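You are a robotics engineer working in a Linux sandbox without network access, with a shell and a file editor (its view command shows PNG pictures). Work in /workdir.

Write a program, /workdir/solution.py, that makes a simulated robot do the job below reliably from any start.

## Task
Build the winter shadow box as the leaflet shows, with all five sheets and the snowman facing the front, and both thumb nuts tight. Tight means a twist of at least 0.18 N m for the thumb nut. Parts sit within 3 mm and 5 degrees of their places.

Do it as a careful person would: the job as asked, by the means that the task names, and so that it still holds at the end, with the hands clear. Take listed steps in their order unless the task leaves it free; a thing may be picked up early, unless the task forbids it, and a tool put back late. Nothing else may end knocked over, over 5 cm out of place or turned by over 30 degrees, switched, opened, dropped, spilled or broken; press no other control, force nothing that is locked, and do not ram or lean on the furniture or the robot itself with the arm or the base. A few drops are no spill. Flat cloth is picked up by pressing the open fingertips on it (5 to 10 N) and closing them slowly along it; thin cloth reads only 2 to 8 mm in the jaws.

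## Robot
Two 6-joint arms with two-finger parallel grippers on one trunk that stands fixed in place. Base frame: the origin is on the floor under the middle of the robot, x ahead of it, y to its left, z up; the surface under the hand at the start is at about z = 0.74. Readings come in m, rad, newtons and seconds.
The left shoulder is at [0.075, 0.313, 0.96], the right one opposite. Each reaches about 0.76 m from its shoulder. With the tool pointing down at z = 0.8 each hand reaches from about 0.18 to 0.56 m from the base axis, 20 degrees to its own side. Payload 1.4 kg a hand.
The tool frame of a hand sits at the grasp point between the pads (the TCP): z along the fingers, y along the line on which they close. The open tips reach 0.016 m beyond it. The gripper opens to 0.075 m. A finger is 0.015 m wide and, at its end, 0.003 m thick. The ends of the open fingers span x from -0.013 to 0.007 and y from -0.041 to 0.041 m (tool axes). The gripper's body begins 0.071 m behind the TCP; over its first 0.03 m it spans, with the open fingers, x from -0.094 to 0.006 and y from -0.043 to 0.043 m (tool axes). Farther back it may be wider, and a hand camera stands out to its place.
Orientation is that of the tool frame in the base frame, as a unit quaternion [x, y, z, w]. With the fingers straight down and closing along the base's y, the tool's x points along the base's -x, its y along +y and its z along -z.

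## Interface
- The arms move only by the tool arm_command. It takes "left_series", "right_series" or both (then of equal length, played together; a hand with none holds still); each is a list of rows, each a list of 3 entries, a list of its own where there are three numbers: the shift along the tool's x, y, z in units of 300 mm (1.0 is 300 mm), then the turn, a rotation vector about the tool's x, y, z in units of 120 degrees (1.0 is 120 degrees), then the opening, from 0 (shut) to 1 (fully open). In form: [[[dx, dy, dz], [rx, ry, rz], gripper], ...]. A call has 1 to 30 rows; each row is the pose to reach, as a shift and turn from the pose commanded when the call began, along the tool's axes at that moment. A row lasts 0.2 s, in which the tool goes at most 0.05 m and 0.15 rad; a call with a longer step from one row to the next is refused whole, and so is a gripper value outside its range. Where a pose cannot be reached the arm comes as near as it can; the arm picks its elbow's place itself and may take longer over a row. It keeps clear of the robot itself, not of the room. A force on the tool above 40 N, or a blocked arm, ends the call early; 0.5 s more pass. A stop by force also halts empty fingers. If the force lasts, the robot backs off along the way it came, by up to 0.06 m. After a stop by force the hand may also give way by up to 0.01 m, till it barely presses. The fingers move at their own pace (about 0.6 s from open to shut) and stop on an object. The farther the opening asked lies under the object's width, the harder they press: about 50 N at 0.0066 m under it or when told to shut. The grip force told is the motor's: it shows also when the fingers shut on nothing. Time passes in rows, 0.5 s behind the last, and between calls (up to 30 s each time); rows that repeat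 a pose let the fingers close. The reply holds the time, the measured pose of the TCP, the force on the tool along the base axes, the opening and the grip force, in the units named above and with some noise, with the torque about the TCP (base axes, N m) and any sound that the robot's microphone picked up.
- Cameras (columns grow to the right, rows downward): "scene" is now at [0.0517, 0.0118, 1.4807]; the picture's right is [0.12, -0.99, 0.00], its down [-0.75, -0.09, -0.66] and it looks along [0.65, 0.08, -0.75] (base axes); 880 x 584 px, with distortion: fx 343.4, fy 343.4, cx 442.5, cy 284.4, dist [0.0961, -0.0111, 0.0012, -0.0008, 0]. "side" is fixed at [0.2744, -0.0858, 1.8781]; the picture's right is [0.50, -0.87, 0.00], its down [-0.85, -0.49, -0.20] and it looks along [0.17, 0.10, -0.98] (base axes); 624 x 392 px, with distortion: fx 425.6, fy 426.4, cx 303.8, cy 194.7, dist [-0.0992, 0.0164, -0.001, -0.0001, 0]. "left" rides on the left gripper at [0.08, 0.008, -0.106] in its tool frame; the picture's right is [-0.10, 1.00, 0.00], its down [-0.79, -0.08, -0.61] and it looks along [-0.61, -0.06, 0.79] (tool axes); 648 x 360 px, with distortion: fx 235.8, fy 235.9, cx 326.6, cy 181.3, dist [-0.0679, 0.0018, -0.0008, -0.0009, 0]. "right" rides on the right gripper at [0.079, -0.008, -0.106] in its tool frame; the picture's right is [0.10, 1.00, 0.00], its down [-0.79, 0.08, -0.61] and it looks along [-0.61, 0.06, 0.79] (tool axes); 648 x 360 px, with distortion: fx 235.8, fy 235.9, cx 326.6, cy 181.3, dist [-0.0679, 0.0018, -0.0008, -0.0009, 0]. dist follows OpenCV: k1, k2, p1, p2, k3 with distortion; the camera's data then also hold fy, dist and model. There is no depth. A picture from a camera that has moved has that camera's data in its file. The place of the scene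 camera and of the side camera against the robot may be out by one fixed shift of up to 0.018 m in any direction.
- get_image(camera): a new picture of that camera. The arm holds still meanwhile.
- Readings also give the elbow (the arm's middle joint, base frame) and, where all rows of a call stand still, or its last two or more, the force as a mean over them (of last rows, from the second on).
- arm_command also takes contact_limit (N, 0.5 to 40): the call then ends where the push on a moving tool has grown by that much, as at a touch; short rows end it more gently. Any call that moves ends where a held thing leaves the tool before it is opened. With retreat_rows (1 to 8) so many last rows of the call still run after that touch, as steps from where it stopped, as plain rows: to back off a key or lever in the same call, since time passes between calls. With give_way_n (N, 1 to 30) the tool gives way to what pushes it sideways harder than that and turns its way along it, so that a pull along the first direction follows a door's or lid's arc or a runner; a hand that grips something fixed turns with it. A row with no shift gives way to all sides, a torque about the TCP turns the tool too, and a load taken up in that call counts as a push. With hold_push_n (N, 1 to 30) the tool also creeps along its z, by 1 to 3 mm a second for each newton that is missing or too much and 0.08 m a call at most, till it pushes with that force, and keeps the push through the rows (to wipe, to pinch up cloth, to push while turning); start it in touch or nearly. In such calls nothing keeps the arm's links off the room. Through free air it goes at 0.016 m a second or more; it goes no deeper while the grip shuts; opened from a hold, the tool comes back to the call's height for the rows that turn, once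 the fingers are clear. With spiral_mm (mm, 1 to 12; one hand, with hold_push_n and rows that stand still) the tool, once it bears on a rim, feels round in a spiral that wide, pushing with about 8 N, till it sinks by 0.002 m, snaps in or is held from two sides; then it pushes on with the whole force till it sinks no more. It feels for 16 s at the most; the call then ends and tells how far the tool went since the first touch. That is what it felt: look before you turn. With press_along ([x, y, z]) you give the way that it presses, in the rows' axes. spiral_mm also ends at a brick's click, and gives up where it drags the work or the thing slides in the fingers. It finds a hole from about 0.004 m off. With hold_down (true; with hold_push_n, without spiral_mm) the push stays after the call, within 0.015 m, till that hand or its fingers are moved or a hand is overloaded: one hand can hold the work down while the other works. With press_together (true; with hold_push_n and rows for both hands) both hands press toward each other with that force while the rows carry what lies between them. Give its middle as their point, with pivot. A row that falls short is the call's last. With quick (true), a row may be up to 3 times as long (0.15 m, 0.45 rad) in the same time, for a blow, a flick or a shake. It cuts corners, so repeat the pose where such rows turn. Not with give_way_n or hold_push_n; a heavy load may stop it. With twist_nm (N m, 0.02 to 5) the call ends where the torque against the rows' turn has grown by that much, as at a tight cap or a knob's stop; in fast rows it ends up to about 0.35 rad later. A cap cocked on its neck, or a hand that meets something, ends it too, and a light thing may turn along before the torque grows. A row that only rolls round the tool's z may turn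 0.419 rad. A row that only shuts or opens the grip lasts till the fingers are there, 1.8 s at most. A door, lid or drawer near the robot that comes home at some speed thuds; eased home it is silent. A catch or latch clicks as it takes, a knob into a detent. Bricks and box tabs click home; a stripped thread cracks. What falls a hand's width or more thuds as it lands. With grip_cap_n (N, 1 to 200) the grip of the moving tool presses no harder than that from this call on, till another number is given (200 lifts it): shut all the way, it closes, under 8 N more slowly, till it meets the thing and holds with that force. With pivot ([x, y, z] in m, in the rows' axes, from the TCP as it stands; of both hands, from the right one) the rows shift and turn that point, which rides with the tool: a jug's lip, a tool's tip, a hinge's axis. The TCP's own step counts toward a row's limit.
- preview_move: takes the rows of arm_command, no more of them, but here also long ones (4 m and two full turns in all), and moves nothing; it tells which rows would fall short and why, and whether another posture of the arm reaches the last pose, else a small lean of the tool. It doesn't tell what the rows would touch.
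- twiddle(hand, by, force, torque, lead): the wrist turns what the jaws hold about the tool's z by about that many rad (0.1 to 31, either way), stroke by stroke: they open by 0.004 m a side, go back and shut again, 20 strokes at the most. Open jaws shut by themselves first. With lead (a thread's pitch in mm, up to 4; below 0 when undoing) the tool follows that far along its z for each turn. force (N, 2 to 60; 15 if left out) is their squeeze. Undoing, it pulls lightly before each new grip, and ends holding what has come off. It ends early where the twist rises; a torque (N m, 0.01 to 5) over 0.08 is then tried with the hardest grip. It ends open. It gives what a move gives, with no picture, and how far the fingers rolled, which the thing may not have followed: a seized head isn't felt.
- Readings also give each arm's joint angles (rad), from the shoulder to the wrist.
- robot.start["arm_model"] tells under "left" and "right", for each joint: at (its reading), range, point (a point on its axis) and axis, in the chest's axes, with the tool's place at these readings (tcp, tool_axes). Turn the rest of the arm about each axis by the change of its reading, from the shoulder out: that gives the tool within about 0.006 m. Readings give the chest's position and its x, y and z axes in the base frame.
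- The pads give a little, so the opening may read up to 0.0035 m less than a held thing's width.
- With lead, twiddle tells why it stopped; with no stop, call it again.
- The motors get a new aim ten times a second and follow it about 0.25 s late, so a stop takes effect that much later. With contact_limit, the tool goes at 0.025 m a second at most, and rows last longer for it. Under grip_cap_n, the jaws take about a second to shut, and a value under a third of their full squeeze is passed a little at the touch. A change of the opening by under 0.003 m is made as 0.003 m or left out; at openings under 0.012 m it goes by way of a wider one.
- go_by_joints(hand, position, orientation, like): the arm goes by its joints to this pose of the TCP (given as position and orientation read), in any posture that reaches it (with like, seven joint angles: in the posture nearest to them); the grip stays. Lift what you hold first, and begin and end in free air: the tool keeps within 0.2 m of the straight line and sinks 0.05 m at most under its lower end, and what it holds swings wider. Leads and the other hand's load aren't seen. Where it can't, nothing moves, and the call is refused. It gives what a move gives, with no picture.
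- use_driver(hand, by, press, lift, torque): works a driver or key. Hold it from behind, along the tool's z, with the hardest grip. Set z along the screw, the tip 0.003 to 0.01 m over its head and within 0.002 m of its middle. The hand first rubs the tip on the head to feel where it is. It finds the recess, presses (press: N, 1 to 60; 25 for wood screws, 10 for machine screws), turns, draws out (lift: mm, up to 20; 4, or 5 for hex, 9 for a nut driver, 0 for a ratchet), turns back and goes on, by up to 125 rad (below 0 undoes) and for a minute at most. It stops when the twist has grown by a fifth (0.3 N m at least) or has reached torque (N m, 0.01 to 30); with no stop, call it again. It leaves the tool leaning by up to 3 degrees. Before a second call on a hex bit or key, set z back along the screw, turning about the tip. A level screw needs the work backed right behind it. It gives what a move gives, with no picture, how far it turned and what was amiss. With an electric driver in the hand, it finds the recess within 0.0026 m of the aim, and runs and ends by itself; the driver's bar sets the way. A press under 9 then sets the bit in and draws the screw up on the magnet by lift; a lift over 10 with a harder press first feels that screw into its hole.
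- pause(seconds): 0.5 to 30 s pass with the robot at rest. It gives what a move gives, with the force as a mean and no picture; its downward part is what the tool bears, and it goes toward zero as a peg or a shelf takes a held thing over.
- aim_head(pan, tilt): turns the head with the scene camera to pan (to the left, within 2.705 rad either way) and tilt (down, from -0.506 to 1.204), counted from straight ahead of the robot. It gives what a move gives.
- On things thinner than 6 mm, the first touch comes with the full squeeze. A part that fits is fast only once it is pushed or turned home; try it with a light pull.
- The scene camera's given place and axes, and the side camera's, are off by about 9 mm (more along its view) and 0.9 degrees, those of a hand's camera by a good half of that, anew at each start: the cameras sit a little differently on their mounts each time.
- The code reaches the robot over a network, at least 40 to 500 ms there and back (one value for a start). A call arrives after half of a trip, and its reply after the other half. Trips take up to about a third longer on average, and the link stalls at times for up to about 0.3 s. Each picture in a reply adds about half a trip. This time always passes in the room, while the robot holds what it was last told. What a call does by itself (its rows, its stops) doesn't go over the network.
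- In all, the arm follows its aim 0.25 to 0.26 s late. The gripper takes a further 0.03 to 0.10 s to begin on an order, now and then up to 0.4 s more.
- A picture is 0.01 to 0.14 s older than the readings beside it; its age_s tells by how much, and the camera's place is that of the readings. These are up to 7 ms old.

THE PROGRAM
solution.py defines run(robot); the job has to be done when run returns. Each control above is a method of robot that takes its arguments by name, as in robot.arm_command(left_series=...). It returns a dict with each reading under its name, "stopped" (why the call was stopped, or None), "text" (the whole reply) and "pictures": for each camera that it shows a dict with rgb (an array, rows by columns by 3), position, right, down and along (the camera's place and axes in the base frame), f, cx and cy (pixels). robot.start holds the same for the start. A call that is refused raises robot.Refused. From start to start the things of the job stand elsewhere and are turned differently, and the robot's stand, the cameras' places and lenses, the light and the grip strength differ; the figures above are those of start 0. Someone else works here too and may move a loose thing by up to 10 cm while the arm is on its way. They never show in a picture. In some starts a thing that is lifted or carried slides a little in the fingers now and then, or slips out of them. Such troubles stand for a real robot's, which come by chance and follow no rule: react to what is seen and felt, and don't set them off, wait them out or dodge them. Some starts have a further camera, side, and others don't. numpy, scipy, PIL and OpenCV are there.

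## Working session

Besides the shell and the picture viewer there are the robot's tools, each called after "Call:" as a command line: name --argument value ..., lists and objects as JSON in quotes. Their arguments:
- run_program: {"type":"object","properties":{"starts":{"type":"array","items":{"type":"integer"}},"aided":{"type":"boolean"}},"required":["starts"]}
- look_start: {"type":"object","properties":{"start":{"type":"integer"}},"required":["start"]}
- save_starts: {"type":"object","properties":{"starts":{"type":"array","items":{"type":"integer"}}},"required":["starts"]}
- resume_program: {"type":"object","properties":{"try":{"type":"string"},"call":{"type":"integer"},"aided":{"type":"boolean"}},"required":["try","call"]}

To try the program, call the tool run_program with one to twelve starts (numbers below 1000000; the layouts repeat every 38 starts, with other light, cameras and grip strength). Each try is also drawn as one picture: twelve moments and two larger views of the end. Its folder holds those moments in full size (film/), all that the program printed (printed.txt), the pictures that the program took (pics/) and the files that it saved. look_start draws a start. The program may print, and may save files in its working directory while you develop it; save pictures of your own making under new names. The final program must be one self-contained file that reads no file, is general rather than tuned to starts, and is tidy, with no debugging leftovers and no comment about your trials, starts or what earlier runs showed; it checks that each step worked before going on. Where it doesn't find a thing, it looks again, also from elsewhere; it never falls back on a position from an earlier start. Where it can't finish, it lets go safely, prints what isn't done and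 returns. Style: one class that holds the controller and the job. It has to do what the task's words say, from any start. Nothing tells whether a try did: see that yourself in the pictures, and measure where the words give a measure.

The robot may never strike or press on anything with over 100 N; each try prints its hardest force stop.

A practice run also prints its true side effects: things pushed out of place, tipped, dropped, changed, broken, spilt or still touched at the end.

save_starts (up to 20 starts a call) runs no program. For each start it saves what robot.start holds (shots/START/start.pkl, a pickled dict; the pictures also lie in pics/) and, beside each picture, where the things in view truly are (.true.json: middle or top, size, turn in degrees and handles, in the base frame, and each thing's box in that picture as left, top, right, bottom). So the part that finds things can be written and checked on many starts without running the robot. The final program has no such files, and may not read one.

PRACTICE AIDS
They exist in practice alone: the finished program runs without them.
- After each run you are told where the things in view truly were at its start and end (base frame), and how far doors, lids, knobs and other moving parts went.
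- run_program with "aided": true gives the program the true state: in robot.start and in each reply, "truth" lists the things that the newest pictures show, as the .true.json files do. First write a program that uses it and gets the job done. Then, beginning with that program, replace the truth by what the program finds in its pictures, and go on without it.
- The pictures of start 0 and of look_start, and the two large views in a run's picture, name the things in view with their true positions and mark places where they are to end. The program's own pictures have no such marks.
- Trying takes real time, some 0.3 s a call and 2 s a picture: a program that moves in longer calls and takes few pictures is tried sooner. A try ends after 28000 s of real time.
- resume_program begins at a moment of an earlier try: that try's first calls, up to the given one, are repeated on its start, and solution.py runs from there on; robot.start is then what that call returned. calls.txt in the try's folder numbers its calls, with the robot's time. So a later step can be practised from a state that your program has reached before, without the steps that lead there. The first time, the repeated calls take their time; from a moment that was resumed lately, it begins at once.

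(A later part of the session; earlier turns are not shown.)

```bash
cd /workdir && cat > /tmp/e4.py <<'E'
import sys; sys.path.insert(0,'/workdir')
from ed import sub
sub('i_handle.py','''            self.approach(hand, self.backed(goal, gap))
''','''            self.approach(hand, self.backed(goal, gap), 0.0023 + gap / 4)
''')
sub('i_handle.py','def approach(self, hand, goal):','def approach(self, hand, goal, tolerance):')
sub('i_handle.py','[1, 1, 0.6]) < 0.002:','[1, 1, 0.6]) < tolerance:')
sub('i_handle.py','aimed = pose(0.5 * miss) @ aimed','aimed = pose(0.4 * miss) @ aimed')
sub('i_handle.py','''            if pitch > 50 * DEG or lean''','''            if pitch > (30 if part is NUT and goal[2, 3] > self.table + WALL_TOP else 50) * DEG or lean''')
sub('j_job.py','< 0.0028 and abs(turn)','< 0.0045 and abs(turn)')
E
python3 /tmp/e4.py && (python3 t23.py "range(0,19)" > /tmp/a.txt & python3 t23.py "range(19,38)" > /tmp/b.txt; wait); cat /tmp/a.txt /tmp/b.txt | cut -c1-230
```

```text
0: sno:r0.2a | sno:r0.5 fir:r0.3 nig:l0.4 vil:l0.6 fir:l0.6 sno:l0.6 fro:l0.6 roo:r0.2 fir:r1.3a fir:l0.6(211,0) sec:r0.7(36,211) 28s
1: sno:r1.1a | sno:r0.4 fir:r0.3 nig:l0.4 vil:l0.6 fir:l0.6 sno:l0.6 fro:l0.6 roo:r0.2 fir:r1.1a fir:r0.9(211,0) sec:l0.7(36,211) 25s
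2: | sno:l0.6 fir:r0.3 nig:l0.4 vil:l0.6 fir:l0.6 sno:l0.6 fro:l0.6 roo:r0.2 fir:r1.0a fir:r0.7(211,12) sec:r0.7(0,211) 23s
3: sno:r0.8a fir:r0.3a | sno:r0.5 fir:r0.4 nig:r0.4 vil:l0.8 fir:r0.5 sno:l0.5 fro:l0.5 roo:r0.2 fir:r1.5(211,60) sec:r0.7(0,211) 17s
4: sno:r0.2a fir:r0.3a | sno:r0.5 fir:r0.4 nig:l0.4 vil:l0.6 fir:l0.6 sno:l0.6 fro:l0.6 roo:r0.2 fir:r1.1a fir:r0.9(211,0) sec:l0.7(36,211) 29s
5: fir:r0.3a | sno:r0.9 fir:r0.4 nig:l0.4 vil:l0.6 fir:l0.6 sno:l0.6 fro:l0.6 roo:r0.2 fir:r1.0a fir:r0.7(211,12) sec:r0.7(0,211) 24s
6: | sno:r0.2a sno:r0.5 fir:l0.4 nig:l0.4 vil:l0.6 fir:l0.6 sno:l0.6 fro:l0.6 roo:r0.2 fir:r1.0a fir:r0.7(211,12) sec:r0.7(0,211) 28s
7: | sno:r1.6a sno:r0.5 fir:r1.7a fir:l0.4 nig:l0.8 vil:l0.9 fir:l1.1 sno:l0.8 fro:l0.9 roo:l0.3 fir:l0.7(211,0) sec:l0.7(211,15) 14s
8: fir:r0.3a | sno:r0.7 fir:r0.4 nig:l0.4 vil:l0.6 fir:l0.6 sno:l0.6 fro:l0.6 roo:r0.3 fir:l1.0(211,0) sec:l0.7(36,211) 17s
9: fir:r0.1L fir:r1.4a | sno:r0.8a sno:r0.5 fir:r0.4 nig:r0.4 vil:l0.8 fir:r0.5 sno:l0.5 fro:l0.5 roo:r0.1 fir:r1.5(211,60) sec:r0.7(0,211) 15s
10: fir:r0.3L fir:r2.3a | sno:l0.7 fir:r0.3 nig:l0.4 vil:l0.6 fir:l0.7 sno:l0.6 fro:l0.6 roo:r0.3 fir:l0.7(211,0) sec:l0.7(108,68) 11s
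11: | sno:r0.5 fir:r0.4 nig:l0.4 vil:l0.6 fir:l0.6 sno:l0.6 fro:l0.6 roo:r0.2 fir:r1.0a fir:r0.7(211,12) sec:r0.7(0,211) 22s
12: sno:r0.7a fir:r0.1L fir:r1.8a | sno:r0.5 fir:r0.4 nig:l0.4 vil:l0.6 fir:l0.6 sno:l0.6 fro:l0.6 roo:r0.2 fir:r1.0a fir:r0.7(211,12) sec:r0.7(0,211) 23s
13: fir:r0.3a | sno:r0.4a sno:r0.5 fir:r0.4 nig:r0.4 vil:l0.8 fir:r0.5 sno:l0.5 fro:l0.5 roo:r0.1 fir:r1.5(211,60) sec:r0.7(0,211) 15s
14: sno:r0.1a | sno:r0.5 fir:l0.4 nig:r0.4 vil:l0.8 fir:r0.5 sno:l0.5 fro:l0.5 roo:r0.1 fir:r0.7(211,60) sec:r0.7(0,211) 10s
15: sno:r2.2a fir:r0.3a | sno:r2.4 fir:r0.4 nig:r0.4 vil:l0.8 fir:r0.5 sno:l0.5 fro:l0.5 roo:r0.1 fir:r1.5(211,60) sec:r0.7(0,211) 13s
16: sno:r2.2a | sno:r0.5 fir:r0.4 nig:l0.4 vil:l0.6 fir:l0.6 sno:l0.6 fro:l0.6 roo:r0.2 fir:r1.9a fir:r0.7(211,12) sec:r0.7(0,211) 23s
17: sno:r1.4L sno:r1.9a | sno:r2.4 fir:l0.4 nig:r0.4 vil:l0.8 fir:r0.5 sno:l0.5 fro:l0.5 roo:r0.1 fir:r1.5(211,60) sec:r0.7(0,211) 10s
18: sno:r2.1a | sno:r1.2 fir:r0.4 nig:l0.4 vil:l0.6 fir:l0.6 sno:l0.6 fro:l0.6 roo:r0.2 fir:r1.1a fir:r0.9(211,0) sec:r0.7(36,211) 26s
19: sno:r1.0a | sno:r0.5 fir:r0.4 nig:l0.4 vil:l0.6 fir:l0.6 sno:l0.6 fro:l0.6 roo:r0.2 fir:r1.1a fir:r0.9(211,0) sec:l0.7(36,211) 26s
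20: sno:r1.5L sno:r2.1a fir:r0.2a | sno:l1.6 fir:r0.4 nig:l0.4 vil:l0.6 fir:l0.6 sno:l0.6 fro:l0.6 roo:r0.2 fir:r0.7(211,12) sec:r0.7(0,211) 11s
21: sno:r1.0a fir:r0.0a | sno:r0.6 fir:r0.4 nig:r0.4 vil:l0.8 fir:r0.5 sno:l0.5 fro:l0.5 roo:r0.1 fir:r1.5(211,60) sec:r0.7(0,211) 12s
22: fir:r1.6a | sno:l2.0 fir:r0.4 nig:l0.4 vil:l0.6 fir:l0.6 sno:l0.6 fro:l0.6 roo:r0.2 fir:r1.0a fir:r0.7(211,12) sec:r0.7(0,211) 22s
23: fir:r1.9a | sno:r0.5 fir:r0.4 nig:r0.4 vil:l0.8 fir:r0.5 sno:l0.5 fro:l0.5 roo:r0.1 fir:r0.7(211,60) sec:r0.7(0,211) 11s
24: sno:r1.0a fir:r1.9a | sno:r0.5 fir:r0.4 nig:l0.4 vil:l0.6 fir:l0.6 sno:l0.6 fro:l0.6 roo:r0.2 fir:r0.8(211,12) sec:r0.7(0,211) 13s
25: sno:r1.6L sno:r1.9a fir:r0.1L fir:r1.9a | sno:r0.3a sno:r0.5 fir:r0.4 nig:l0.4 vil:l0.6 fir:l0.6 sno:l0.6 fro:l0.6 roo:r0.2 fir:r1.8a fir:l0.8(211,0) sec:l0.7(36,211) 32s
26: sno:r0.1a fir:r0.7a | sno:r0.5 fir:l0.4 nig:l0.8 vil:l0.9 fir:l1.1 sno:l0.8 fro:l0.9 roo:l0.3 fir:l0.7(211,0) sec:r0.7(211,15) 22s
27: fir:r0.2a | sno:r1.2 fir:r0.3 nig:l0.4 vil:l0.6 fir:l0.7 sno:l0.6 fro:l0.6 roo:r0.2 fir:l0.9(211,0) sec:r0.7(108,68) 12s
28: | sno:r1.2 fir:r0.4 nig:l0.4 vil:l0.6 fir:l0.6 sno:l0.6 fro:l0.6 roo:r0.2 fir:r1.1a fir:l0.8(211,0) sec:l0.7(36,211) 27s
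29: sno:r2.2a | sno:r0.6 fir:r0.4 nig:l0.4 vil:l0.6 fir:l0.6 sno:l0.6 fro:l0.6 roo:r0.2 fir:r0.8(211,12) sec:r0.7(0,211) 15s
30: sno:r1.5L sno:r1.9a | sno:r0.2a sno:r0.5 fir:r0.3 nig:l0.4 vil:l0.6 fir:l0.7 sno:l0.6 fro:l0.6 roo:r0.3 fir:r1.8a fir:l0.6(211,0) sec:r0.7(108,68) 34s
31: sno:r0.3a fir:r2.0a | sno:r0.5 fir:r0.4 nig:l0.4 vil:l0.6 fir:l0.6 sno:l0.6 fro:l0.6 roo:r0.2 fir:r1.0a fir:r0.7(211,12) sec:r0.7(0,211) 22s
32: fir:r0.2L fir:r1.6a | sno:r0.5 fir:l0.4 nig:l0.8 vil:l0.9 fir:l1.1 sno:l0.8 fro:l0.9 roo:l0.3 fir:l0.7(211,0) sec:r0.7(211,15) 12s
33: sno:r1.3a | sno:r0.5 fir:r0.3 nig:l0.4 vil:l0.6 fir:l0.7 sno:l0.6 fro:l0.6 roo:r0.3 fir:l0.9(211,0) sec:l0.7(108,68) 17s
34: sno:r2.1a | sno:r0.2a sno:r0.5 fir:r0.4L fir:r1.4a fir:r0.4 nig:l0.4 vil:l0.6 fir:l0.6 sno:l0.6 fro:l0.6 roo:r0.2 fir:r1.0a fir:r0.7(211,12) sec:r0.7(0,211) 38s
35: sno:r0.1a | sno:r0.5 fir:r0.4 nig:l0.4 vil:l0.6 fir:l0.6 sno:l0.6 fro:l0.6 roo:r0.1 fir:r1.1a fir:r0.7(211,12) sec:r0.7(0,211) 25s
36: fir:r0.1a | sno:r0.8 fir:r0.4 nig:r0.4 vil:l0.8 fir:r0.5 sno:l0.5 fro:l0.5 roo:r0.1 fir:r1.5(211,60) sec:r0.7(0,211) 11s
37: sno:r2.8a | sno:r0.5 fir:r0.4 nig:l0.4 vil:l0.6 fir:l0.6 sno:l0.6 fro:l0.6 roo:r0.2 fir:r1.9a fir:r0.7(211,12) sec:r0.7(0,211) 24s
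```

```bash
cd /workdir && python3 mk.py b1.py
```

```text
(no output)
```

Call:
run_program --starts '[1,7,9,25]' --aided true

```text
start 1: the program ran to its end; ended at 333 s after 172 calls; force stops 0; side effects: none; picture: runs/034_start1/film.png
truly, at the start (base frame, m): night sky sheet middle [0.532, 0.273, 0.799], turned -90.0 degrees; village sheet middle [0.667, 0.273, 0.799], turned -90.0 degrees; fir wood sheet middle [0.487, 0.273, 0.799], turned -90.0 degrees; snowdrift sheet middle [0.622, 0.273, 0.799], turned -90.0 degrees; front arch sheet middle [0.577, 0.273, 0.799], turned -90.0 degrees; shadow box roof middle [0.612, -0.258, 0.764], turned -79.0 degrees; wooden snowman figure middle [0.432, -0.219, 0.769], turned -166.0 degrees; wooden fir figure middle [0.491, -0.248, 0.779], turned 21.0 degrees; thumb nut middle [0.522, -0.102, 0.755], turned 90.0 degrees; thumb nut middle [0.487, -0.162, 0.755], turned 90.0 degrees
truly, at the end (base frame, m): night sky sheet middle [0.364, 0.272, 0.799], turned -90.0 degrees; village sheet middle [0.499, 0.271, 0.799], turned -90.0 degrees; fir wood sheet middle [0.319, 0.272, 0.799], turned -90.0 degrees; snowdrift sheet middle [0.454, 0.271, 0.799], turned -90.0 degrees; front arch sheet middle [0.409, 0.271, 0.799], turned -90.0 degrees; shadow box roof middle [0.449, -0.259, 0.764], turned -78.0 degrees; wooden snowman figure middle [0.339, 0.076, 0.79], turned -88.0 degrees; wooden fir figure middle [0.339, -0.009, 0.791], turned 98.0 degrees; thumb nut middle [0.356, -0.103, 0.755], turned 90.0 degrees; thumb nut middle [0.322, -0.164, 0.755], turned 91.0 degrees; shadow box frame middle [0.393, 0.037, 0.815], turned -90.0 degrees; shadow box board middle [0.408,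 0.037, 0.751], turned -90.0 degrees
ilt 0 vs 1
[157 p43] DBG sight right 0.0 0.89 230 [-0.6  0.7 -0.3 -3.3 -0.4 -0.1]
DBG held fir  0.79 72 [-0.2  0.1  0.5 -0.3 -2.5  0. ] TRUE [ 0.7 -1.5 -0.3] yaw 8 vs 79.9 tilt 1 vs 1
DBG hover [-0.3  0.5 13.4  2.2 -1.6 -1.5]
DBG lowered [ 0.1  0.5 -0.2  0.  -1.7  0.9]
[161 p44] DBG held fir  0.61 69 [-0.2  0.   0.3  1.8 -6.   0. ] TRUE [ 0.4 -1.8 -0.1] yaw 8 vs 80.1 tilt 1 vs 0
DBG lowered [-0.4  0.3  0.   2.4  2.1 -0.2]
[168 p45] DBG sight right 0.0 0.77 328 [ 0.4  0.2  1.2  1.6 -0.9 -1.6]
DBG refit fir 0.86 110 [ 3.3 -0.  -1. ] TRUE [-2.7 -0.2  0.7] yaw 8 vs 80.1 tilt 0 vs 0
DBG sits fir [ 1.8 -0.9  0. ] 0.0 TRUE [-1.9 -0.2  0. ] yaw 8 vs 80.1 tilt 0 vs 0

=== fir call 168 clock 320.7 cpu 33
DBG plan night sky 0.36 left 0.022 [60.  0. 21.] yaw -90 pitch 25 yaw -90 pitch 25
[172 p46] DBG refit night sky 0.66 68 [-0.7 -2.8 -0.5] TRUE [3.2 2.8 0.5] yaw -180 vs 0.1 tilt 0 vs 1
Traceback (most recent call last):
  File "solution.py", line 2105, in run
    try: body(b)
         ~~~~^^^
  File "solution.py", line 2111, in body
    b.work()
    ~~~~~~^^
  File "solution.py", line 2051, in work
    self.attempt(self.build)
    ~~~~~~~~~~~~^^^^^^^^^^^^
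  File "solution.py", line 2026, in attempt
    step(*arguments)
    ~~~~^^^^^^^^^^^^
  File "solution.py", line 2041, in build
    self.complete(name)
    ~~~~~~~~~~~~~^^^^^^
  File "solution.py", line 2007, in complete
    if (self.fit_figure if name in FIGURES else self.fit_sheet if name in SLOTS
       ~~~~~~~~~~~~~~~~~~~~~~~~~~~~~~~~~~~~~~~~~~~~~~~~~~~~~~~~~~~~~~~~~~~~~~~~
  File "solution.py", line 1870, in fit_sheet
    plan = self.bring(name, SEATS[name], 0.118)
  File "solution.py", line 1709, in bring
    plan = self.fetch(name, make_plan)
  File "solution.py", line 1578, in fetch
    self.take(name, plan)
    ~~~~~~~~~^^^^^^^^^^^^
  File "solution.py", line 1529, in take
    if not self.refit(name, view):
           ~~~~~~~~~~^^^^^^^^^^^^
  File "solution.py", line 1197, in refit
    self.put(name, self.grounded(part, fit.pose, view.pose[:3, 3]))
                   ~~~~~~~~~~~~~^^^^^^^^^^^^^^^^^^^^^^^^^^^^^^^^^^
  File "solution.py", line 1202, in grounded
    lift = part.lying[1] if part.lying and lies(T) else 0.0
                            ^^^^^^^^^^
AttributeError: 'types.SimpleNamespace' object has no attribute 'lying'


=== end call 172 clock 332.7 cpu 33

start 7: the program ran to its end; ended at 397 s after 208 calls; force stops 0; side effects: none; picture: runs/034_start7/film.png
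truly, at the start (base frame, m): night sky sheet middle [0.482, 0.373, 0.799], turned -90.0 degrees; village sheet middle [0.617, 0.373, 0.799], turned -90.0 degrees; fir wood sheet middle [0.437, 0.373, 0.799], turned -90.0 degrees; snowdrift sheet middle [0.572, 0.373, 0.799], turned -90.0 degrees; front arch sheet middle [0.527, 0.373, 0.799], turned -90.0 degrees; shadow box roof middle [0.585, -0.09, 0.764], turned -90.0 degrees; wooden snowman figure middle [0.511, -0.276, 0.752], turned -4.0 degrees; wooden fir figure middle [0.448, -0.278, 0.752], turned -51.0 degrees; thumb nut middle [0.463, -0.017, 0.755], turned 16.0 degrees; thumb nut middle [0.42, -0.093, 0.755], turned -96.0 degrees
truly, at the end (base frame, m): night sky sheet middle [0.478, 0.377, 0.799], turned -89.0 degrees; village sheet middle [0.613, 0.378, 0.799], turned -89.0 degrees; fir wood sheet middle [0.44, 0.377, 0.799], turned -89.0 degrees; snowdrift sheet middle [0.575, 0.378, 0.799], turned -89.0 degrees; front arch sheet middle [0.523, 0.377, 0.799], turned -89.0 degrees; shadow box roof middle [0.593, -0.084, 0.764], turned -89.0 degrees; wooden snowman figure middle [0.462, -0.204, 0.761], turned -123.0 degrees; wooden fir figure middle [0.448, -0.278, 0.752], turned -51.0 degrees; thumb nut middle [0.469, -0.013, 0.755], turned 17.0 degrees; thumb nut middle [0.428, -0.09, 0.755], turned -95.0 degrees
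0.9  1.5  1.2  5.  -4. ]
[161 p44] DBG held snowman resting 0.82 114 [-1.2 -0.   0.  -0.2 30.8  1.2] TRUE [-0.3  1.4  1.5] yaw 145 vs -116.9 tilt 95 vs 93
[164 p45] DBG sight right 0.0 0.0 0 [0. 0. 0. 0. 0. 0.]
DBG held snowman  0.9 113 [ -0.1  -0.2   1.2   0.8 -32.5  -3.6] TRUE [0.2 1.  0.4] yaw 143 vs -110.8 tilt 98 vs 98
DBG hover [-7.5  3.8 -1.7  0.2  5.   1. ]
DBG lowered [ 0.8 -0.6 -0.6 -0.6  1.8 -6.2]
[172 p46] DBG sight right 0.0 0.75 371 [ 0.2 -0.9 -0.1  1.1 -2.9  0.2]
DBG refit snowman 0.81 165 [0.8 2.8 0.2] TRUE [-0.2 -0.1 -0. ] yaw 146 vs -112.7 tilt 95 vs 95
DBG face 0.11 6 159 0.01
DBG face turn 5.7 TRUE [-1.7 -0.5  2.1] yaw 146 vs -113.9 tilt 95 vs 95
build failed: the snowman cannot be brought into a grip that serves
Traceback (most recent call last):
  File "solution.py", line 2026, in attempt
    step(*arguments)
    ~~~~^^^^^^^^^^^^
  File "solution.py", line 2041, in build
    self.complete(name)
    ~~~~~~~~~~~~~^^^^^^
  File "solution.py", line 2007, in complete
    if (self.fit_figure if name in FIGURES else self.fit_sheet if name in SLOTS
       ~~~~~~~~~~~~~~~~~~~~~~~~~~~~~~~~~~~~~~~~~~~~~~~~~~~~~~~~~~~~~~~~~~~~~~~~
  File "solution.py", line 1863, in fit_figure
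    plan = self.bring(name, SEATS[name], 0.03)
  File "solution.py", line 1713, in bring
    raise Trouble(f"the {name} cannot be brought into a grip that serves")
<run_path>.Trouble: the snowman cannot be brought into a grip that serves
DBG haul 4 [[-3.1, -0.7, -1.5], [-2.5, 0.6, -2.0]] [[3.7, 0.2, -0.5], [4.1, 0.4, -0.5]]
DBG haul 8 [[-6.7, -0.5, -2.2], [-5.8, 0.6, -3.0]] [[4.0, 0.0, -0.5], [4.5, 0.7, -0.5]]
DBG haul 11 [[6.7, -0.5, -2.0], [7.0, 1.6, -2.7]] [[3.5, -0.1, -0.5], [4.1, 0.9, -0.5]]
DBG haul 11 [[6.0, -0.4, -2.3], [5.9, 1.9, -3.1]] [[4.0, -0.1, -0.5], [4.6, 1.0, -0.5]]
DBG haul 11 [[0.3, 0.0, -3.2], [-2.6, 1.3, -3.8]] [[4.5, -0.2, -0.5], [5.1, 1.1, -0.5]]
[200 p47] DBG sight left 0.15 0.79 620 [ 0.8  1.3  0.2  0.1 -0.3 14.3]
[202 p48] DBG sight left 0.15 0.89 423 [ 0.1  1.3 -0.8  0.5  0.5  0.2]
[205 p49] DBG sight right 0.15 0.87 530 [-0.6 -0.2  0.   0.3 -0.1 -2.3]
[207 p50] DBG sight right 0.15 0.84 492 [ 0.8  0.1  0.1 -2.3 -4.  -3.3]
DBG pushed [ 0.8  1.3  0.   0.   0.  10. ]
Not done: snowman, fir, night sky, village, fir wood, snowdrift, front arch, roof, first nut, second nut

=== end call 208 clock 397.1 cpu 47

start 9: the program ran to its end; ended at 291 s after 211 calls; force stops 0; side effects: none; picture: runs/034_start9/film.png
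truly, at the start (base frame, m): night sky sheet middle [0.482, 0.173, 0.799], turned -90.0 degrees; village sheet middle [0.617, 0.173, 0.799], turned -90.0 degrees; fir wood sheet middle [0.437, 0.173, 0.799], turned -90.0 degrees; snowdrift sheet middle [0.572, 0.173, 0.799], turned -90.0 degrees; front arch sheet middle [0.527, 0.173, 0.799], turned -90.0 degrees; shadow box roof middle [0.585, -0.29, 0.764], turned -90.0 degrees; wooden snowman figure middle [0.412, -0.202, 0.778], turned 11.0 degrees; wooden fir figure middle [0.321, -0.315, 0.753], turned 114.0 degrees; thumb nut middle [0.472, -0.202, 0.755], turned 90.0 degrees; thumb nut middle [0.436, -0.283, 0.755], turned 10.0 degrees
truly, at the end (base frame, m): night sky sheet middle [0.482, 0.173, 0.799], turned -90.0 degrees; village sheet middle [0.617, 0.173, 0.799], turned -90.0 degrees; fir wood sheet middle [0.437, 0.173, 0.799], turned -90.0 degrees; snowdrift sheet middle [0.572, 0.173, 0.799], turned -90.0 degrees; front arch sheet middle [0.527, 0.173, 0.799], turned -90.0 degrees; shadow box roof middle [0.585, -0.29, 0.764], turned -90.0 degrees; wooden snowman figure middle [0.412, -0.202, 0.778], turned 11.0 degrees; wooden fir figure middle [0.46, -0.401, 0.761], turned -170.0 degrees; thumb nut middle [0.472, -0.202, 0.755], turned 90.0 degrees; thumb nut middle [0.436, -0.283, 0.755], turned 10.0 degrees
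fit fir 0.87 143 [-1.3  1.1  3.6] TRUE [-0.8  0.6  0.8] yaw 100 vs -27.8 tilt 101 vs 101
DBG approach [0.3 0.1 0.2]
DBG at grasp [ 0.2 -0.3  0.2 -0.  -1.2 -1.2]
DBG gripped 0.0276 [ 1.4 -0.3  2.1 -3.   0.6 -2.1]
[177 p54] DBG held fir resting 0.62 82 [ -0.6   0.1   0.1  -2.8 137.3  18.4] TRUE [-2.2  1.6  3. ] yaw 100 vs -23.6 tilt 101 vs 93
[180 p55] DBG sight right 0.0 0.0 0 [0. 0. 0. 0. 0. 0.]
DBG held fir  0.69 86 [  -0.4    0.1    2.2    1.6 -151.4   -6.9] TRUE [-1.7  1.8  2. ] yaw 85 vs -30.3 tilt 109 vs 109
DBG hover [-7.9 -0.3 -0.8 -1.8 -1.8 -2.2]
DBG lowered [ 3.2  0.5  1.3 -0.5  0.7 -1. ]
[188 p56] DBG sight right 0.0 0.97 65 [-0.2  0.4  0.1  5.7 -3.9  3.5]
DBG refit fir 0.89 140 [-1.   0.9 -0. ] TRUE [-1.4  1.1  1.1] yaw 99 vs -28.0 tilt 101 vs 101
[191 p57] DBG sight right 0.0 1.0 64 [ 1.   0.5  0.5  1.4 -5.7 -0.9]
DBG refit fir 0.79 140 [-0.1  0.4  2.1] TRUE [-2.9  1.2  1.5] yaw 99 vs -28.0 tilt 101 vs 101
DBG plan fir 0.3 right 0.046 [ -25.1 -355.    29.1] yaw -31 pitch 0 yaw -30 pitch 0
[194 p58] DBG refit fir 0.84 153 [-3.7  0.1  3.2] TRUE [-0.7  1.4  0.5] yaw 99 vs -28.1 tilt 101 vs 101
DBG approach [0.7 0.1 1.8]
[196 p59] DBG refit fir 0.87 142 [-1.2  0.6  3.5] TRUE [-0.9  1.3 -0. ] yaw 99 vs -27.9 tilt 101 vs 101
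DBG approach [0.5 0.1 1.5]
DBG at grasp [ 0.3 -0.3  1.4  0.7  3.9 -0.4]
DBG gripped 0.0276 [ 0.   0.2  2.3 -2.7  1.5  0.3]
[199 p60] DBG held fir resting 0.62 94 [ -0.7  -0.1  -0.1   4.7 -72.5 -18.3] TRUE [-1.4  1.5  4.3] yaw 100 vs -28.6 tilt 101 vs 105
[202 p61] DBG sight right 0.0 0.0 0 [0. 0. 0. 0. 0. 0.]
DBG held fir  0.69 88 [-0.1  0.2  2.6 -0.7 66.6  1.9] TRUE [-1.   0.4  1.3] yaw 111 vs -27.4 tilt 98 vs 98
DBG hover [-5.9  0.5 -0.2  1.6 -3.5  1.7]
DBG lowered [ 2.7  0.5  1.3  0.2 -1.4  3.2]
[210 p62] DBG sight right 0.0 0.97 73 [ 0.1  0.7 -0.   2.4 -1.9  2.7]
DBG refit fir 0.84 141 [ 0.1  1.6 -0.3] TRUE [-1.3  0.1  1. ] yaw 100 vs -28.8 tilt 101 vs 101
build failed: the way for the board cannot be cleared
Traceback (most recent call last):
  File "solution.py", line 2026, in attempt
    step(*arguments)
    ~~~~^^^^^^^^^^^^
  File "solution.py", line 2036, in build
    self.clear_the_way()
    ~~~~~~~~~~~~~~~~~~^^
  File "solution.py", line 1824, in clear_the_way
    raise Trouble("the way for the board cannot be cleared")
<run_path>.Trouble: the way for the board cannot be cleared
Not done: snowman, fir, night sky, village, fir wood, snowdrift, front arch, roof, first nut, second nut

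=== end call 211 clock 290.8 cpu 14

start 25: the program ran to its end; ended at 284 s after 210 calls; force stops 0; side effects: none; picture: runs/034_start25/film.png
truly, at the start (base frame, m): night sky sheet middle [0.482, 0.273, 0.799], turned -90.0 degrees; village sheet middle [0.617, 0.273, 0.799], turned -90.0 degrees; fir wood sheet middle [0.437, 0.273, 0.799], turned -90.0 degrees; snowdrift sheet middle [0.572, 0.273, 0.799], turned -90.0 degrees; front arch sheet middle [0.527, 0.273, 0.799], turned -90.0 degrees; shadow box roof middle [0.593, -0.268, 0.764], turned -106.0 degrees; wooden snowman figure middle [0.408, -0.381, 0.752], turned -177.0 degrees; wooden fir figure middle [0.335, -0.201, 0.753], turned -40.0 degrees; thumb nut middle [0.472, -0.081, 0.755], turned 104.0 degrees; thumb nut middle [0.437, -0.162, 0.755], turned 90.0 degrees
truly, at the end (base frame, m): night sky sheet middle [0.482, 0.273, 0.799], turned -90.0 degrees; village sheet middle [0.617, 0.273, 0.799], turned -90.0 degrees; fir wood sheet middle [0.437, 0.273, 0.799], turned -90.0 degrees; snowdrift sheet middle [0.572, 0.273, 0.799], turned -90.0 degrees; front arch sheet middle [0.527, 0.273, 0.799], turned -90.0 degrees; shadow box roof middle [0.593, -0.268, 0.764], turned -106.0 degrees; wooden snowman figure middle [0.444, -0.301, 0.761], turned 61.0 degrees; wooden fir figure middle [0.335, -0.201, 0.753], turned -40.0 degrees; thumb nut middle [0.472, -0.081, 0.755], turned 104.0 degrees; thumb nut middle [0.437, -0.162, 0.755], turned 90.0 degrees
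s -142.7 tilt 95 vs 94
[179 p53] DBG sight right 0.0 0.0 0 [0. 0. 0. 0. 0. 0.]
DBG held snowman  0.86 109 [ -0.4  -0.1   1.2   0.7 -10.4  -6.5] TRUE [-0.5  0.5  0.9] yaw -29 vs -154.1 tilt 97 vs 96
DBG hover [ 5.6 -0.2  2.2 -0.8 10.8  3.6]
DBG lowered [-1.   0.4 -0.8  4.1 -3.4 -3.2]
[187 p54] DBG sight right 0.0 0.85 260 [ 0.2  0.2  0.5  0.5 -0.6  0.2]
DBG refit snowman 0.94 157 [-0.1  0.4 -0.4] TRUE [-0.8 -0.2  0.8] yaw -29 vs -150.0 tilt 95 vs 95
DBG face 0.18 0 0 0.7
DBG face turn 0.2 TRUE [-1.7 -0.2  2.1] yaw -29 vs -150.6 tilt 95 vs 95
[190 p55] DBG sight right 0.0 0.88 257 [ 0.2 -0.   0.8  0.7 -0.6  0.5]
DBG refit snowman 0.94 157 [-0.6  0.3  0.8] TRUE [-1.1 -0.5  1.2] yaw -29 vs -150.4 tilt 95 vs 95
DBG face 0.21 359 0 0.59
DBG face turn -0.0 TRUE [-1.7 -0.5  2. ] yaw -29 vs -150.3 tilt 95 vs 95
DBG plan snowman 0.6 right 0.044 [ -40.6 -354.7   24.2] yaw -30 pitch 0 yaw -30 pitch 0
[193 p56] DBG refit snowman 0.83 169 [-1.2 -0.7  0.7] TRUE [-0.4  0.3  1.2] yaw -29 vs -149.2 tilt 95 vs 95
DBG approach [0.2 1.  0.5]
[195 p57] DBG refit snowman 0.88 161 [-0.1  0.1  1.9] TRUE [-0.6  0.3 -0.1] yaw -29 vs -147.6 tilt 95 vs 95
DBG approach [-1.4  0.3  0.6]
DBG at grasp [-1.3  0.4  0.6 -2.  -2.5  8.1]
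DBG gripped 0.0242 [-1.1  0.   1.6  0.4 -1.5  9.5]
[198 p58] DBG held snowman resting 0.75 110 [-0.4  0.1  0.1 -0.2 11.8  2.5] TRUE [-1.2  0.3  1.6] yaw -29 vs -143.9 tilt 95 vs 94
[201 p59] DBG sight right 0.0 0.0 0 [0. 0. 0. 0. 0. 0.]
DBG held snowman  0.83 111 [ -0.3  -0.2   1.7   0.7 -21.4  -3.8] TRUE [-0.7  0.7 -0.2] yaw -29 vs -156.0 tilt 96 vs 96
DBG hover [6.7 0.6 1.2 4.1 6.  1.7]
DBG lowered [-0.9 -0.4  2.  -4.1  2.7  0.8]
[209 p60] DBG sight right 0.0 0.86 276 [ 0.1 -0.3 -0.3 -1.2 -0.5  0. ]
DBG refit snowman 0.94 160 [-0.2  0.1 -0.1] TRUE [-1.  -0.2  0.6] yaw -29 vs -150.5 tilt 95 vs 95
DBG face 0.16 0 0 0.54
DBG face turn 0.1 TRUE [-1.9 -0.2  2. ] yaw -29 vs -151.0 tilt 95 vs 95
build failed: the way for the board cannot be cleared
Traceback (most recent call last):
  File "solution.py", line 2026, in attempt
    step(*arguments)
    ~~~~^^^^^^^^^^^^
  File "solution.py", line 2036, in build
    self.clear_the_way()
    ~~~~~~~~~~~~~~~~~~^^
  File "solution.py", line 1824, in clear_the_way
    raise Trouble("the way for the board cannot be cleared")
<run_path>.Trouble: the way for the board cannot be cleared
Not done: snowman, fir, night sky, village, fir wood, snowdrift, front arch, roof, first nut, second nut

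=== end call 210 clock 283.9 cpu 16
```

```bash
cd /workdir; ls runs | tail -5
```

```text
033_start0
034_start1
034_start25
034_start7
034_start9
```

```bash
cd /workdir && wc -l src/* && cat src/b_model.py
```

```text
   235 src/a_head.py
   226 src/b_model.py
   179 src/c_vision.py
    53 src/d_colour.py
   261 src/e_control.py
    71 src/f_look.py
   261 src/g_find.py
   148 src/h_plan.py
   279 src/i_handle.py
   347 src/j_job.py
     4 src/z_run.py
  2064 total

# ---------------------------------------------------------------- the kit
# The box frame has its origin on the table under the middle of the shadow box, x to its back and y to its left.
# An outline is an array of rows: a point, the edge's direction there, and the way it must face to be seen.
# A solid is a box given as (pose, low corner, high corner).

BOARD_LOW, BOARD_HIGH = np.array([-116, -360, 0]) * MM, np.array([144, 360, 9]) * MM
BOARD_TOP, FLOOR_TOP, RING_TOP, WALL_TOP, ROOF_TOP, STUD_TOP = np.array([9, 21, 27.7, 123, 131, 141.5]) * MM
THREAD_TOP, THREAD_PITCH = 136.5 * MM, 1 * MM
PERCH = THREAD_TOP - ROOF_TOP
WALL_MIDDLE, WALL_FRONT = 75.7 * MM, -32 * MM
STUDS = np.array([[20, 78.3], [20, -78.3]]) * MM
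RINGS = {"snowman": np.array([-54, 40]) * MM, "fir": np.array([-54, -45]) * MM}
SLOTS = {"night sky": 60 * MM, "village": 40 * MM, "fir wood": 20 * MM, "snowdrift": 0.0, "front arch": -20 * MM}
RAILS_X, RAILS_Y = (np.arange(5) * 45 - 76) * MM, 235 * MM
SHEET_COLOURS = {"night sky": "blue", "village": "purple", "fir wood": "green", "snowdrift": "white", "front arch": "red"}


def solid(low, high, T=None, scale=MM):
    return np.eye(4) if T is None else T, np.minimum(low, high) * scale, np.maximum(low, high) * scale


def moved_solids(T, solids):
    return [(T @ frame, low, high) for frame, low, high in solids]


def moved(T, outline):
    return np.hstack([apply(T, outline[:, :3]), outline[:, 3:6] @ T[:3, :3].T, outline[:, 6:] @ T[:3, :3].T])


def line(a, b, count, facing=(0, 0, 0), scale=MM):
    a, b = np.array(a) * scale, np.array(b) * scale
    points = a + (b - a) * ((np.arange(count) + 0.5) / count)[:, None]
    return np.hstack([points, np.tile(np.r_[unit(b - a), facing], (count, 1))])


def circle(centre, radius, count, facing=0):
    a = np.arange(count) * 2 * math.pi / count
    out = np.c_[np.cos(a), np.sin(a), 0 * a]
    return np.hstack([np.array(centre) + radius * out, np.cross([0, 0, 1], out), facing * out])


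def frame_model():
    """Outline and solids of the shadow box's frame."""
    edges = [line((-74, -90, 21), (-74, 90, 21), 24), line((73.5, -60, 21), (73.5, 60, 21), 16)]
    solids = [solid((-74, -90, 9), (74, 90, 21))]
    for s in (1, -1):
        solids += [solid((-32, s * 73.5, 21), (72, s * 87, 123)), solid((-31, s * 64.5, 21), (71, s * 73.5, 122.5))]
        edges += [line((-74, s * 90, 21), (-40, s * 90, 21), 5), line((-32, s * 87, 123), (72, s * 87, 123), 20)]
        for x, tooth in ((-32, -31), (72, 71)):
            edges += [line((x, s * 87, 21), (x, s * 87, 123), 18), line((x, s * 74, 123), (x, s * 87, 123), 3),
                      line((tooth, s * 64.5, 21), (tooth, s * 64.5, 111), 14)]
        for x in (slot / MM for slot in SLOTS.values()):
            edges.append(line((x - 3, s * 73.5, 123), (x + 3, s * 73.5, 123), 2))
            for e in (1, -1):
                edges += [line((x + e * 2.17, s * 64.5, 24), (x + e * 2.17, s * 64.5, 105), 10, (0, -s, 0)),
                          line((x + e * 4.2, s * 66.5, 123), (x + e * 4.2, s * 71.5, 123), 2)]
            if x < 50:
                edges.append(line((x + 6.2, s * 64.5, 123), (x + 13.8, s * 64.5, 123), 3))
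    for x, y in RINGS.values():
        edges += [circle((x, y, RING_TOP), 17.2 * MM, 24), circle((x, y, RING_TOP), 13.55 * MM, 20)]
    return np.vstack(edges), solids


def board_model():
    """Outline and solids of the board with its rails."""
    edges = [line((x, -360, 9), (x, 360, 9), 60) for x in (-115.8, 143.6)]
    edges += [line((-116, y, 9), (144, y, 9), 24) for y in (-360, 360)]
    solids = [solid(BOARD_LOW, BOARD_HIGH, scale=1)]
    for x in RAILS_X / MM:
        edges += [line((x - 8.3, 175, z), (x - 8.3, 295, z), 10) for z in (9, 22)]
        solids.append(solid((x - 8.3, 174.5, 9), (x + 8.3, 295.5, 22)))
    return np.vstack(edges), solids


FRAME_OUTLINE, FRAME_SOLIDS = frame_model()
BOARD_OUTLINE, BOARD_SOLIDS = board_model()
ROOF_PLACE = solid((-36, -92, 123), (76, 92, 131))
BODY = [solid((-200, -500, 0), (160, 500, 840)), solid((-200, -500, 0), (140, 500, 885)),
        solid((-50, 230, 0), (130, 370, 990)), solid((-50, -230, 0), (130, -370, 990))]


def finger_outline(opening):
    """The fingers' outline as their own hand's camera sees it."""
    edges = []
    for s in (1, -1):
        def at(x, thick, z):
            return np.array([x, s * (opening / MM / 2 + thick), z])

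        tip, heel = at(5.6, 2.56, 15.8), at(-8.1, 0, 16)
        kink = at(5.07, 7.49, -10)
        for a, b, count in ((tip, kink, 12), (kink, at(5.55, 23.65, -50), 16), (heel, at(-46.6, 1.83, -30), 14),
                            (at(6, 0, 16), heel, 5), (tip, at(5.6, 0, 15.8), 3)):
            edges.append(line(a + 0.18 * (b - a), b - 0.12 * (b - a), count))
    return np.vstack(edges)


def ball(centre, radius, low, high, colour):
    angles = np.linspace(*np.arcsin(np.clip((np.array([low, high]) - centre) / radius, -1, 1)), 9)[:-1]
    return [(radius * math.cos(a), centre + radius * math.sin(a), colour) for a in angles]


def band(radii, heights, lean=0.0, count=16):
    """Points on circles about z, each with a surface normal that leans up from the level by lean."""
    rings = [circle((0, 0, z * MM), r * MM, count, 1) for r, z in np.broadcast(radii, heights)]
    points = np.vstack(rings)
    return np.c_[points[:, :3], points[:, 6:8] * math.cos(lean), np.full(len(points), math.sin(lean))]


def turned_part(profile, **facts):
    """A solid of revolution about z, from rows of radius, height and the colour of the way to the next row."""
    rim = np.array([row[:2] for row in profile], float) * MM
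    normals, colours = unit(np.diff(rim, axis=0)[:, ::-1] * [1, -1]), [row[2] for row in profile]
    levels = np.arange(rim[0, 1] + 0.5 * MM, rim[-1, 1], 1.5 * MM)
    radii = np.interp(levels, rim[:, 1], rim[:, 0])

    def hidden(points, eye):
        way = (eye - points)[:, None]
        along = (levels - points[:, 2:]) / (way[..., 2] + 1e-9)
        passing = np.linalg.norm(points[:, None, :2] + along[..., None] * way[..., :2], axis=-1)
        return ((along > 0) & (passing < radii - 0.35 * MM)).any(1)

    def outline(eye):
        bearing, out = math.atan2(eye[1], eye[0]), math.hypot(eye[0], eye[1])
        rows = [np.zeros((0, 9))]
        for k, (a, b, (nr, nz)) in enumerate(zip(rim, rim[1:], normals)):
            cosine = (nr * a[0] - nz * (eye[2] - a[1])) / (nr * out + 1e-12)
            for angle in (math.acos(cosine), -math.acos(cosine)) if abs(cosine) < 1 else ():
                ends = [rz(bearing + angle) @ [r, 0, z] for r, z in (a, b)]
                rows.append(line(*ends, max(1, round(np.linalg.norm(b - a) / (2 * MM))), scale=1))
            if k:
                ring = circle((0, 0, a[1]), a[0], max(6, round(a[0] / (0.4 * MM))))
                radial = ring[:, :2] @ eye[:2] / max(a[0], 1e-6) - a[0]
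                below, above = (n[0] * radial + n[1] * (eye[2] - a[1]) > 0 for n in normals[k - 1:k + 1])
                rows.append(ring[(below | above) if colours[k - 1] != colours[k] else below != above])
        rows = np.vstack(rows)
        return rows[~hidden(rows[:, :3], eye)]

    radius, height = rim.max(0)
    step = np.linspace(rim[0, 1], height, 1 + math.ceil((height - rim[0, 1]) / 0.02))
    widths = [radii[(levels > a) & (levels < b)].max() for a, b in zip(step, step[1:])]
    return SimpleNamespace(
        outline=outline, hidden=hidden, own=[], radius=radius, height=height, **facts,
        solids=[solid((-w, -w, a), (w, w, b), scale=1) for w, a, b in zip(widths, step, step[1:])])


def brick_outline(x, y, low, high, count):
    corners = [(-x, -y), (x, -y), (x, y), (-x, y)]
    return np.vstack([line((*a, z0), (*(a if z0 != z1 else b), z1), count if z0 == z1 else 2)
                      for a, b in zip(corners, corners[1:] + corners[:1])
                      for z0, z1 in ((low, low), (high, high), (low, high))])


def square_part(outline, solids, **facts):
    return SimpleNamespace(outline=lambda eye: outline, own=solids, solids=solids, **facts)


# A part's paint tells where each colour shows on it; its first colour is the one to look for.
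# Its waist is the height of the place to grip, and its width the size across that place.
STUD = turned_part([(2.9, 123, "steel")] + ball(138.6, 2.9, 138.6, 141.5, "steel") + [(0, 141.5, "steel")])
SNOWMAN = turned_part(
    [(0, 0, "pink"), (12.6, 0, "pink"), (12.6, 7.2, "pink")] + ball(19, 13, 7.2, 30.6, "white")
    + ball(38.2, 9.5, 30.6, 45.9, "white")
    + [(5.5, 45.9, "black"), (10, 45.9, "black"), (10, 48.1, "black"), (7.5, 48.1, "teal"), (7.5, 51, "teal"),
       (6.5, 51, "black"), (6.5, 59, "black"), (0, 59, "black")],
    paint={"pink": np.vstack([band(12.6, [1.5, 5]), band(8, 0, -math.pi / 2)]),
           "white": np.vstack([band(12.5, [17, 23], 0.2), band(9, 37)]),
           "black": np.vstack([band(6.5, [53, 57]), band(4, 59, math.pi / 2)])},
    waist=19 * MM, width=26 * MM, lying=(95 * DEG, 12.6 * MM))
FIR = turned_part(
    [(0, 0, "yellow"), (12.8, 0, "yellow"), (12.8, 7, "yellow"), (3.5, 7, "brown"), (3.5, 13, "green"),
     (14.4, 13, "green"), (14.4, 21.1, "green"), (8.9, 28.4, "green"), (11.4, 28.4, "green"), (11.4, 36.2, "green"),
     (6.9, 42, "green"), (8.1, 42, "green"), (0, 61, "green")],
    paint={"green": np.vstack([band(14, [15, 20]), band([10.5, 11, 6.5, 3], [25, 33, 44, 52], 0.4)]),
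           "yellow": np.vstack([band(12.6, [1.5, 5], -0.7), band(8, 0, -math.pi / 2)])},
    waist=18 * MM, width=28.5 * MM, lying=(101 * DEG, 14.2 * MM))
NUT = turned_part(
    [(0, 0, "brass"), (6.2, 0, "brass"), (6.2, 3.9, "brass"), (12.5, 3.9, "brass"), (12.5, 12.8, "face"),
     (2.9, 12.8, "hole"), (0, 12.8, "hole")],
    paint={"yellow": np.vstack([band([6, 11], 13, math.pi / 2), band(12.7, [6, 11])]),
           "not yellow": band(19, 8, math.pi / 2)},
    waist=9 * MM, width=25.6 * MM, lying=None)
ROOF = square_part(
    np.vstack([brick_outline(56, 92, 0, 8, 16), brick_outline(9, 17.2, 8, 30, 5)]
              + [circle(np.array([0, y, 8]) * MM, 3.7 * MM, 10) for y in (-78, 78)]),
    [solid((-56, -92, 0), (56, 92, 8)), solid((-9, -17.2, 8), (9, 17.2, 30))],
    paint={"red": np.vstack([band([3, 8], 30, math.pi / 2), band(9, [14, 24])]),
           "white": band([42, 52], 8, math.pi / 2)},
    waist=21 * MM, lying=None)
SHEET = square_part(brick_outline(2, 70, 0, 100, 16), [solid((-2, -70, 0), (2, 70, 100))], waist=94 * MM, width=4 * MM)
NOSE = np.array([(r, 0, 38) for r in (10.5, 11.5, 12.5, 13.5)]) * MM
BUTTON = np.array([(12.6, 0, 23)]) * MM
FIGURES, NUTS = ("snowman", "fir"), ("first nut", "second nut")
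PARTS = {"snowman": SNOWMAN, "fir": FIR, "roof": ROOF, **dict.fromkeys(NUTS, NUT), **dict.fromkeys(SLOTS, SHEET)}


# The poses against the box in which each part is in its place.
SEATS = {**{name: [pose((x, y, FLOOR_TOP), rz(math.pi))] for name, (x, y) in RINGS.items()},
         **{name: [pose((x, 0, FLOOR_TOP))] for name, x in SLOTS.items()},
         "roof": [pose((STUDS[0, 0], 0, WALL_TOP), rz(turn)) for turn in (0, math.pi)],
         **{name: [pose((x, y, ROOF_TOP))] for name, (x, y) in zip(NUTS, STUDS)}}


def patch(xs, ys, z):
    return np.array([(x * MM, y * MM, z * MM, 0, 0, 1) for x in xs for y in ys])


BOX_PAINT = {"wood": np.vstack([patch([-108, -96], range(-350, 351, 50), 9), patch([-80, -40, 0], [-350, 350], 9)]),
             "not wood": np.vstack([patch([-126, -140], range(-350, 351, 50), 0), patch([-80, -40, 0], [-372, 372], 0)]),
             "white": patch([-66, -20, 20, 60], [-15, 15], 21)}


def box_outline(eye, roof):
    """The outline of the frame with its studs, and of the roof if that has a pose."""
    studs = [moved(pose((x, y, 0)), STUD.outline(eye - [x, y, 0])[::2]) for x, y in STUDS]
    return np.vstack([FRAME_OUTLINE, *studs, *([] if roof is None else [moved(roof, ROOF.outline(eye))] * 2)])


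def lies(T):
    return T[2, 2] < 0.7


def closest_twin(part, T, other):
    """Of the poses that look like T, the one that is turned most like the other."""
    turns = (0, math.pi) if part.own else np.arange(360) * DEG
    return T @ pose(R=max((rz(a) for a in turns), key=lambda R: np.sum(T[:3, :3] @ R * other[:3, :3])))
```

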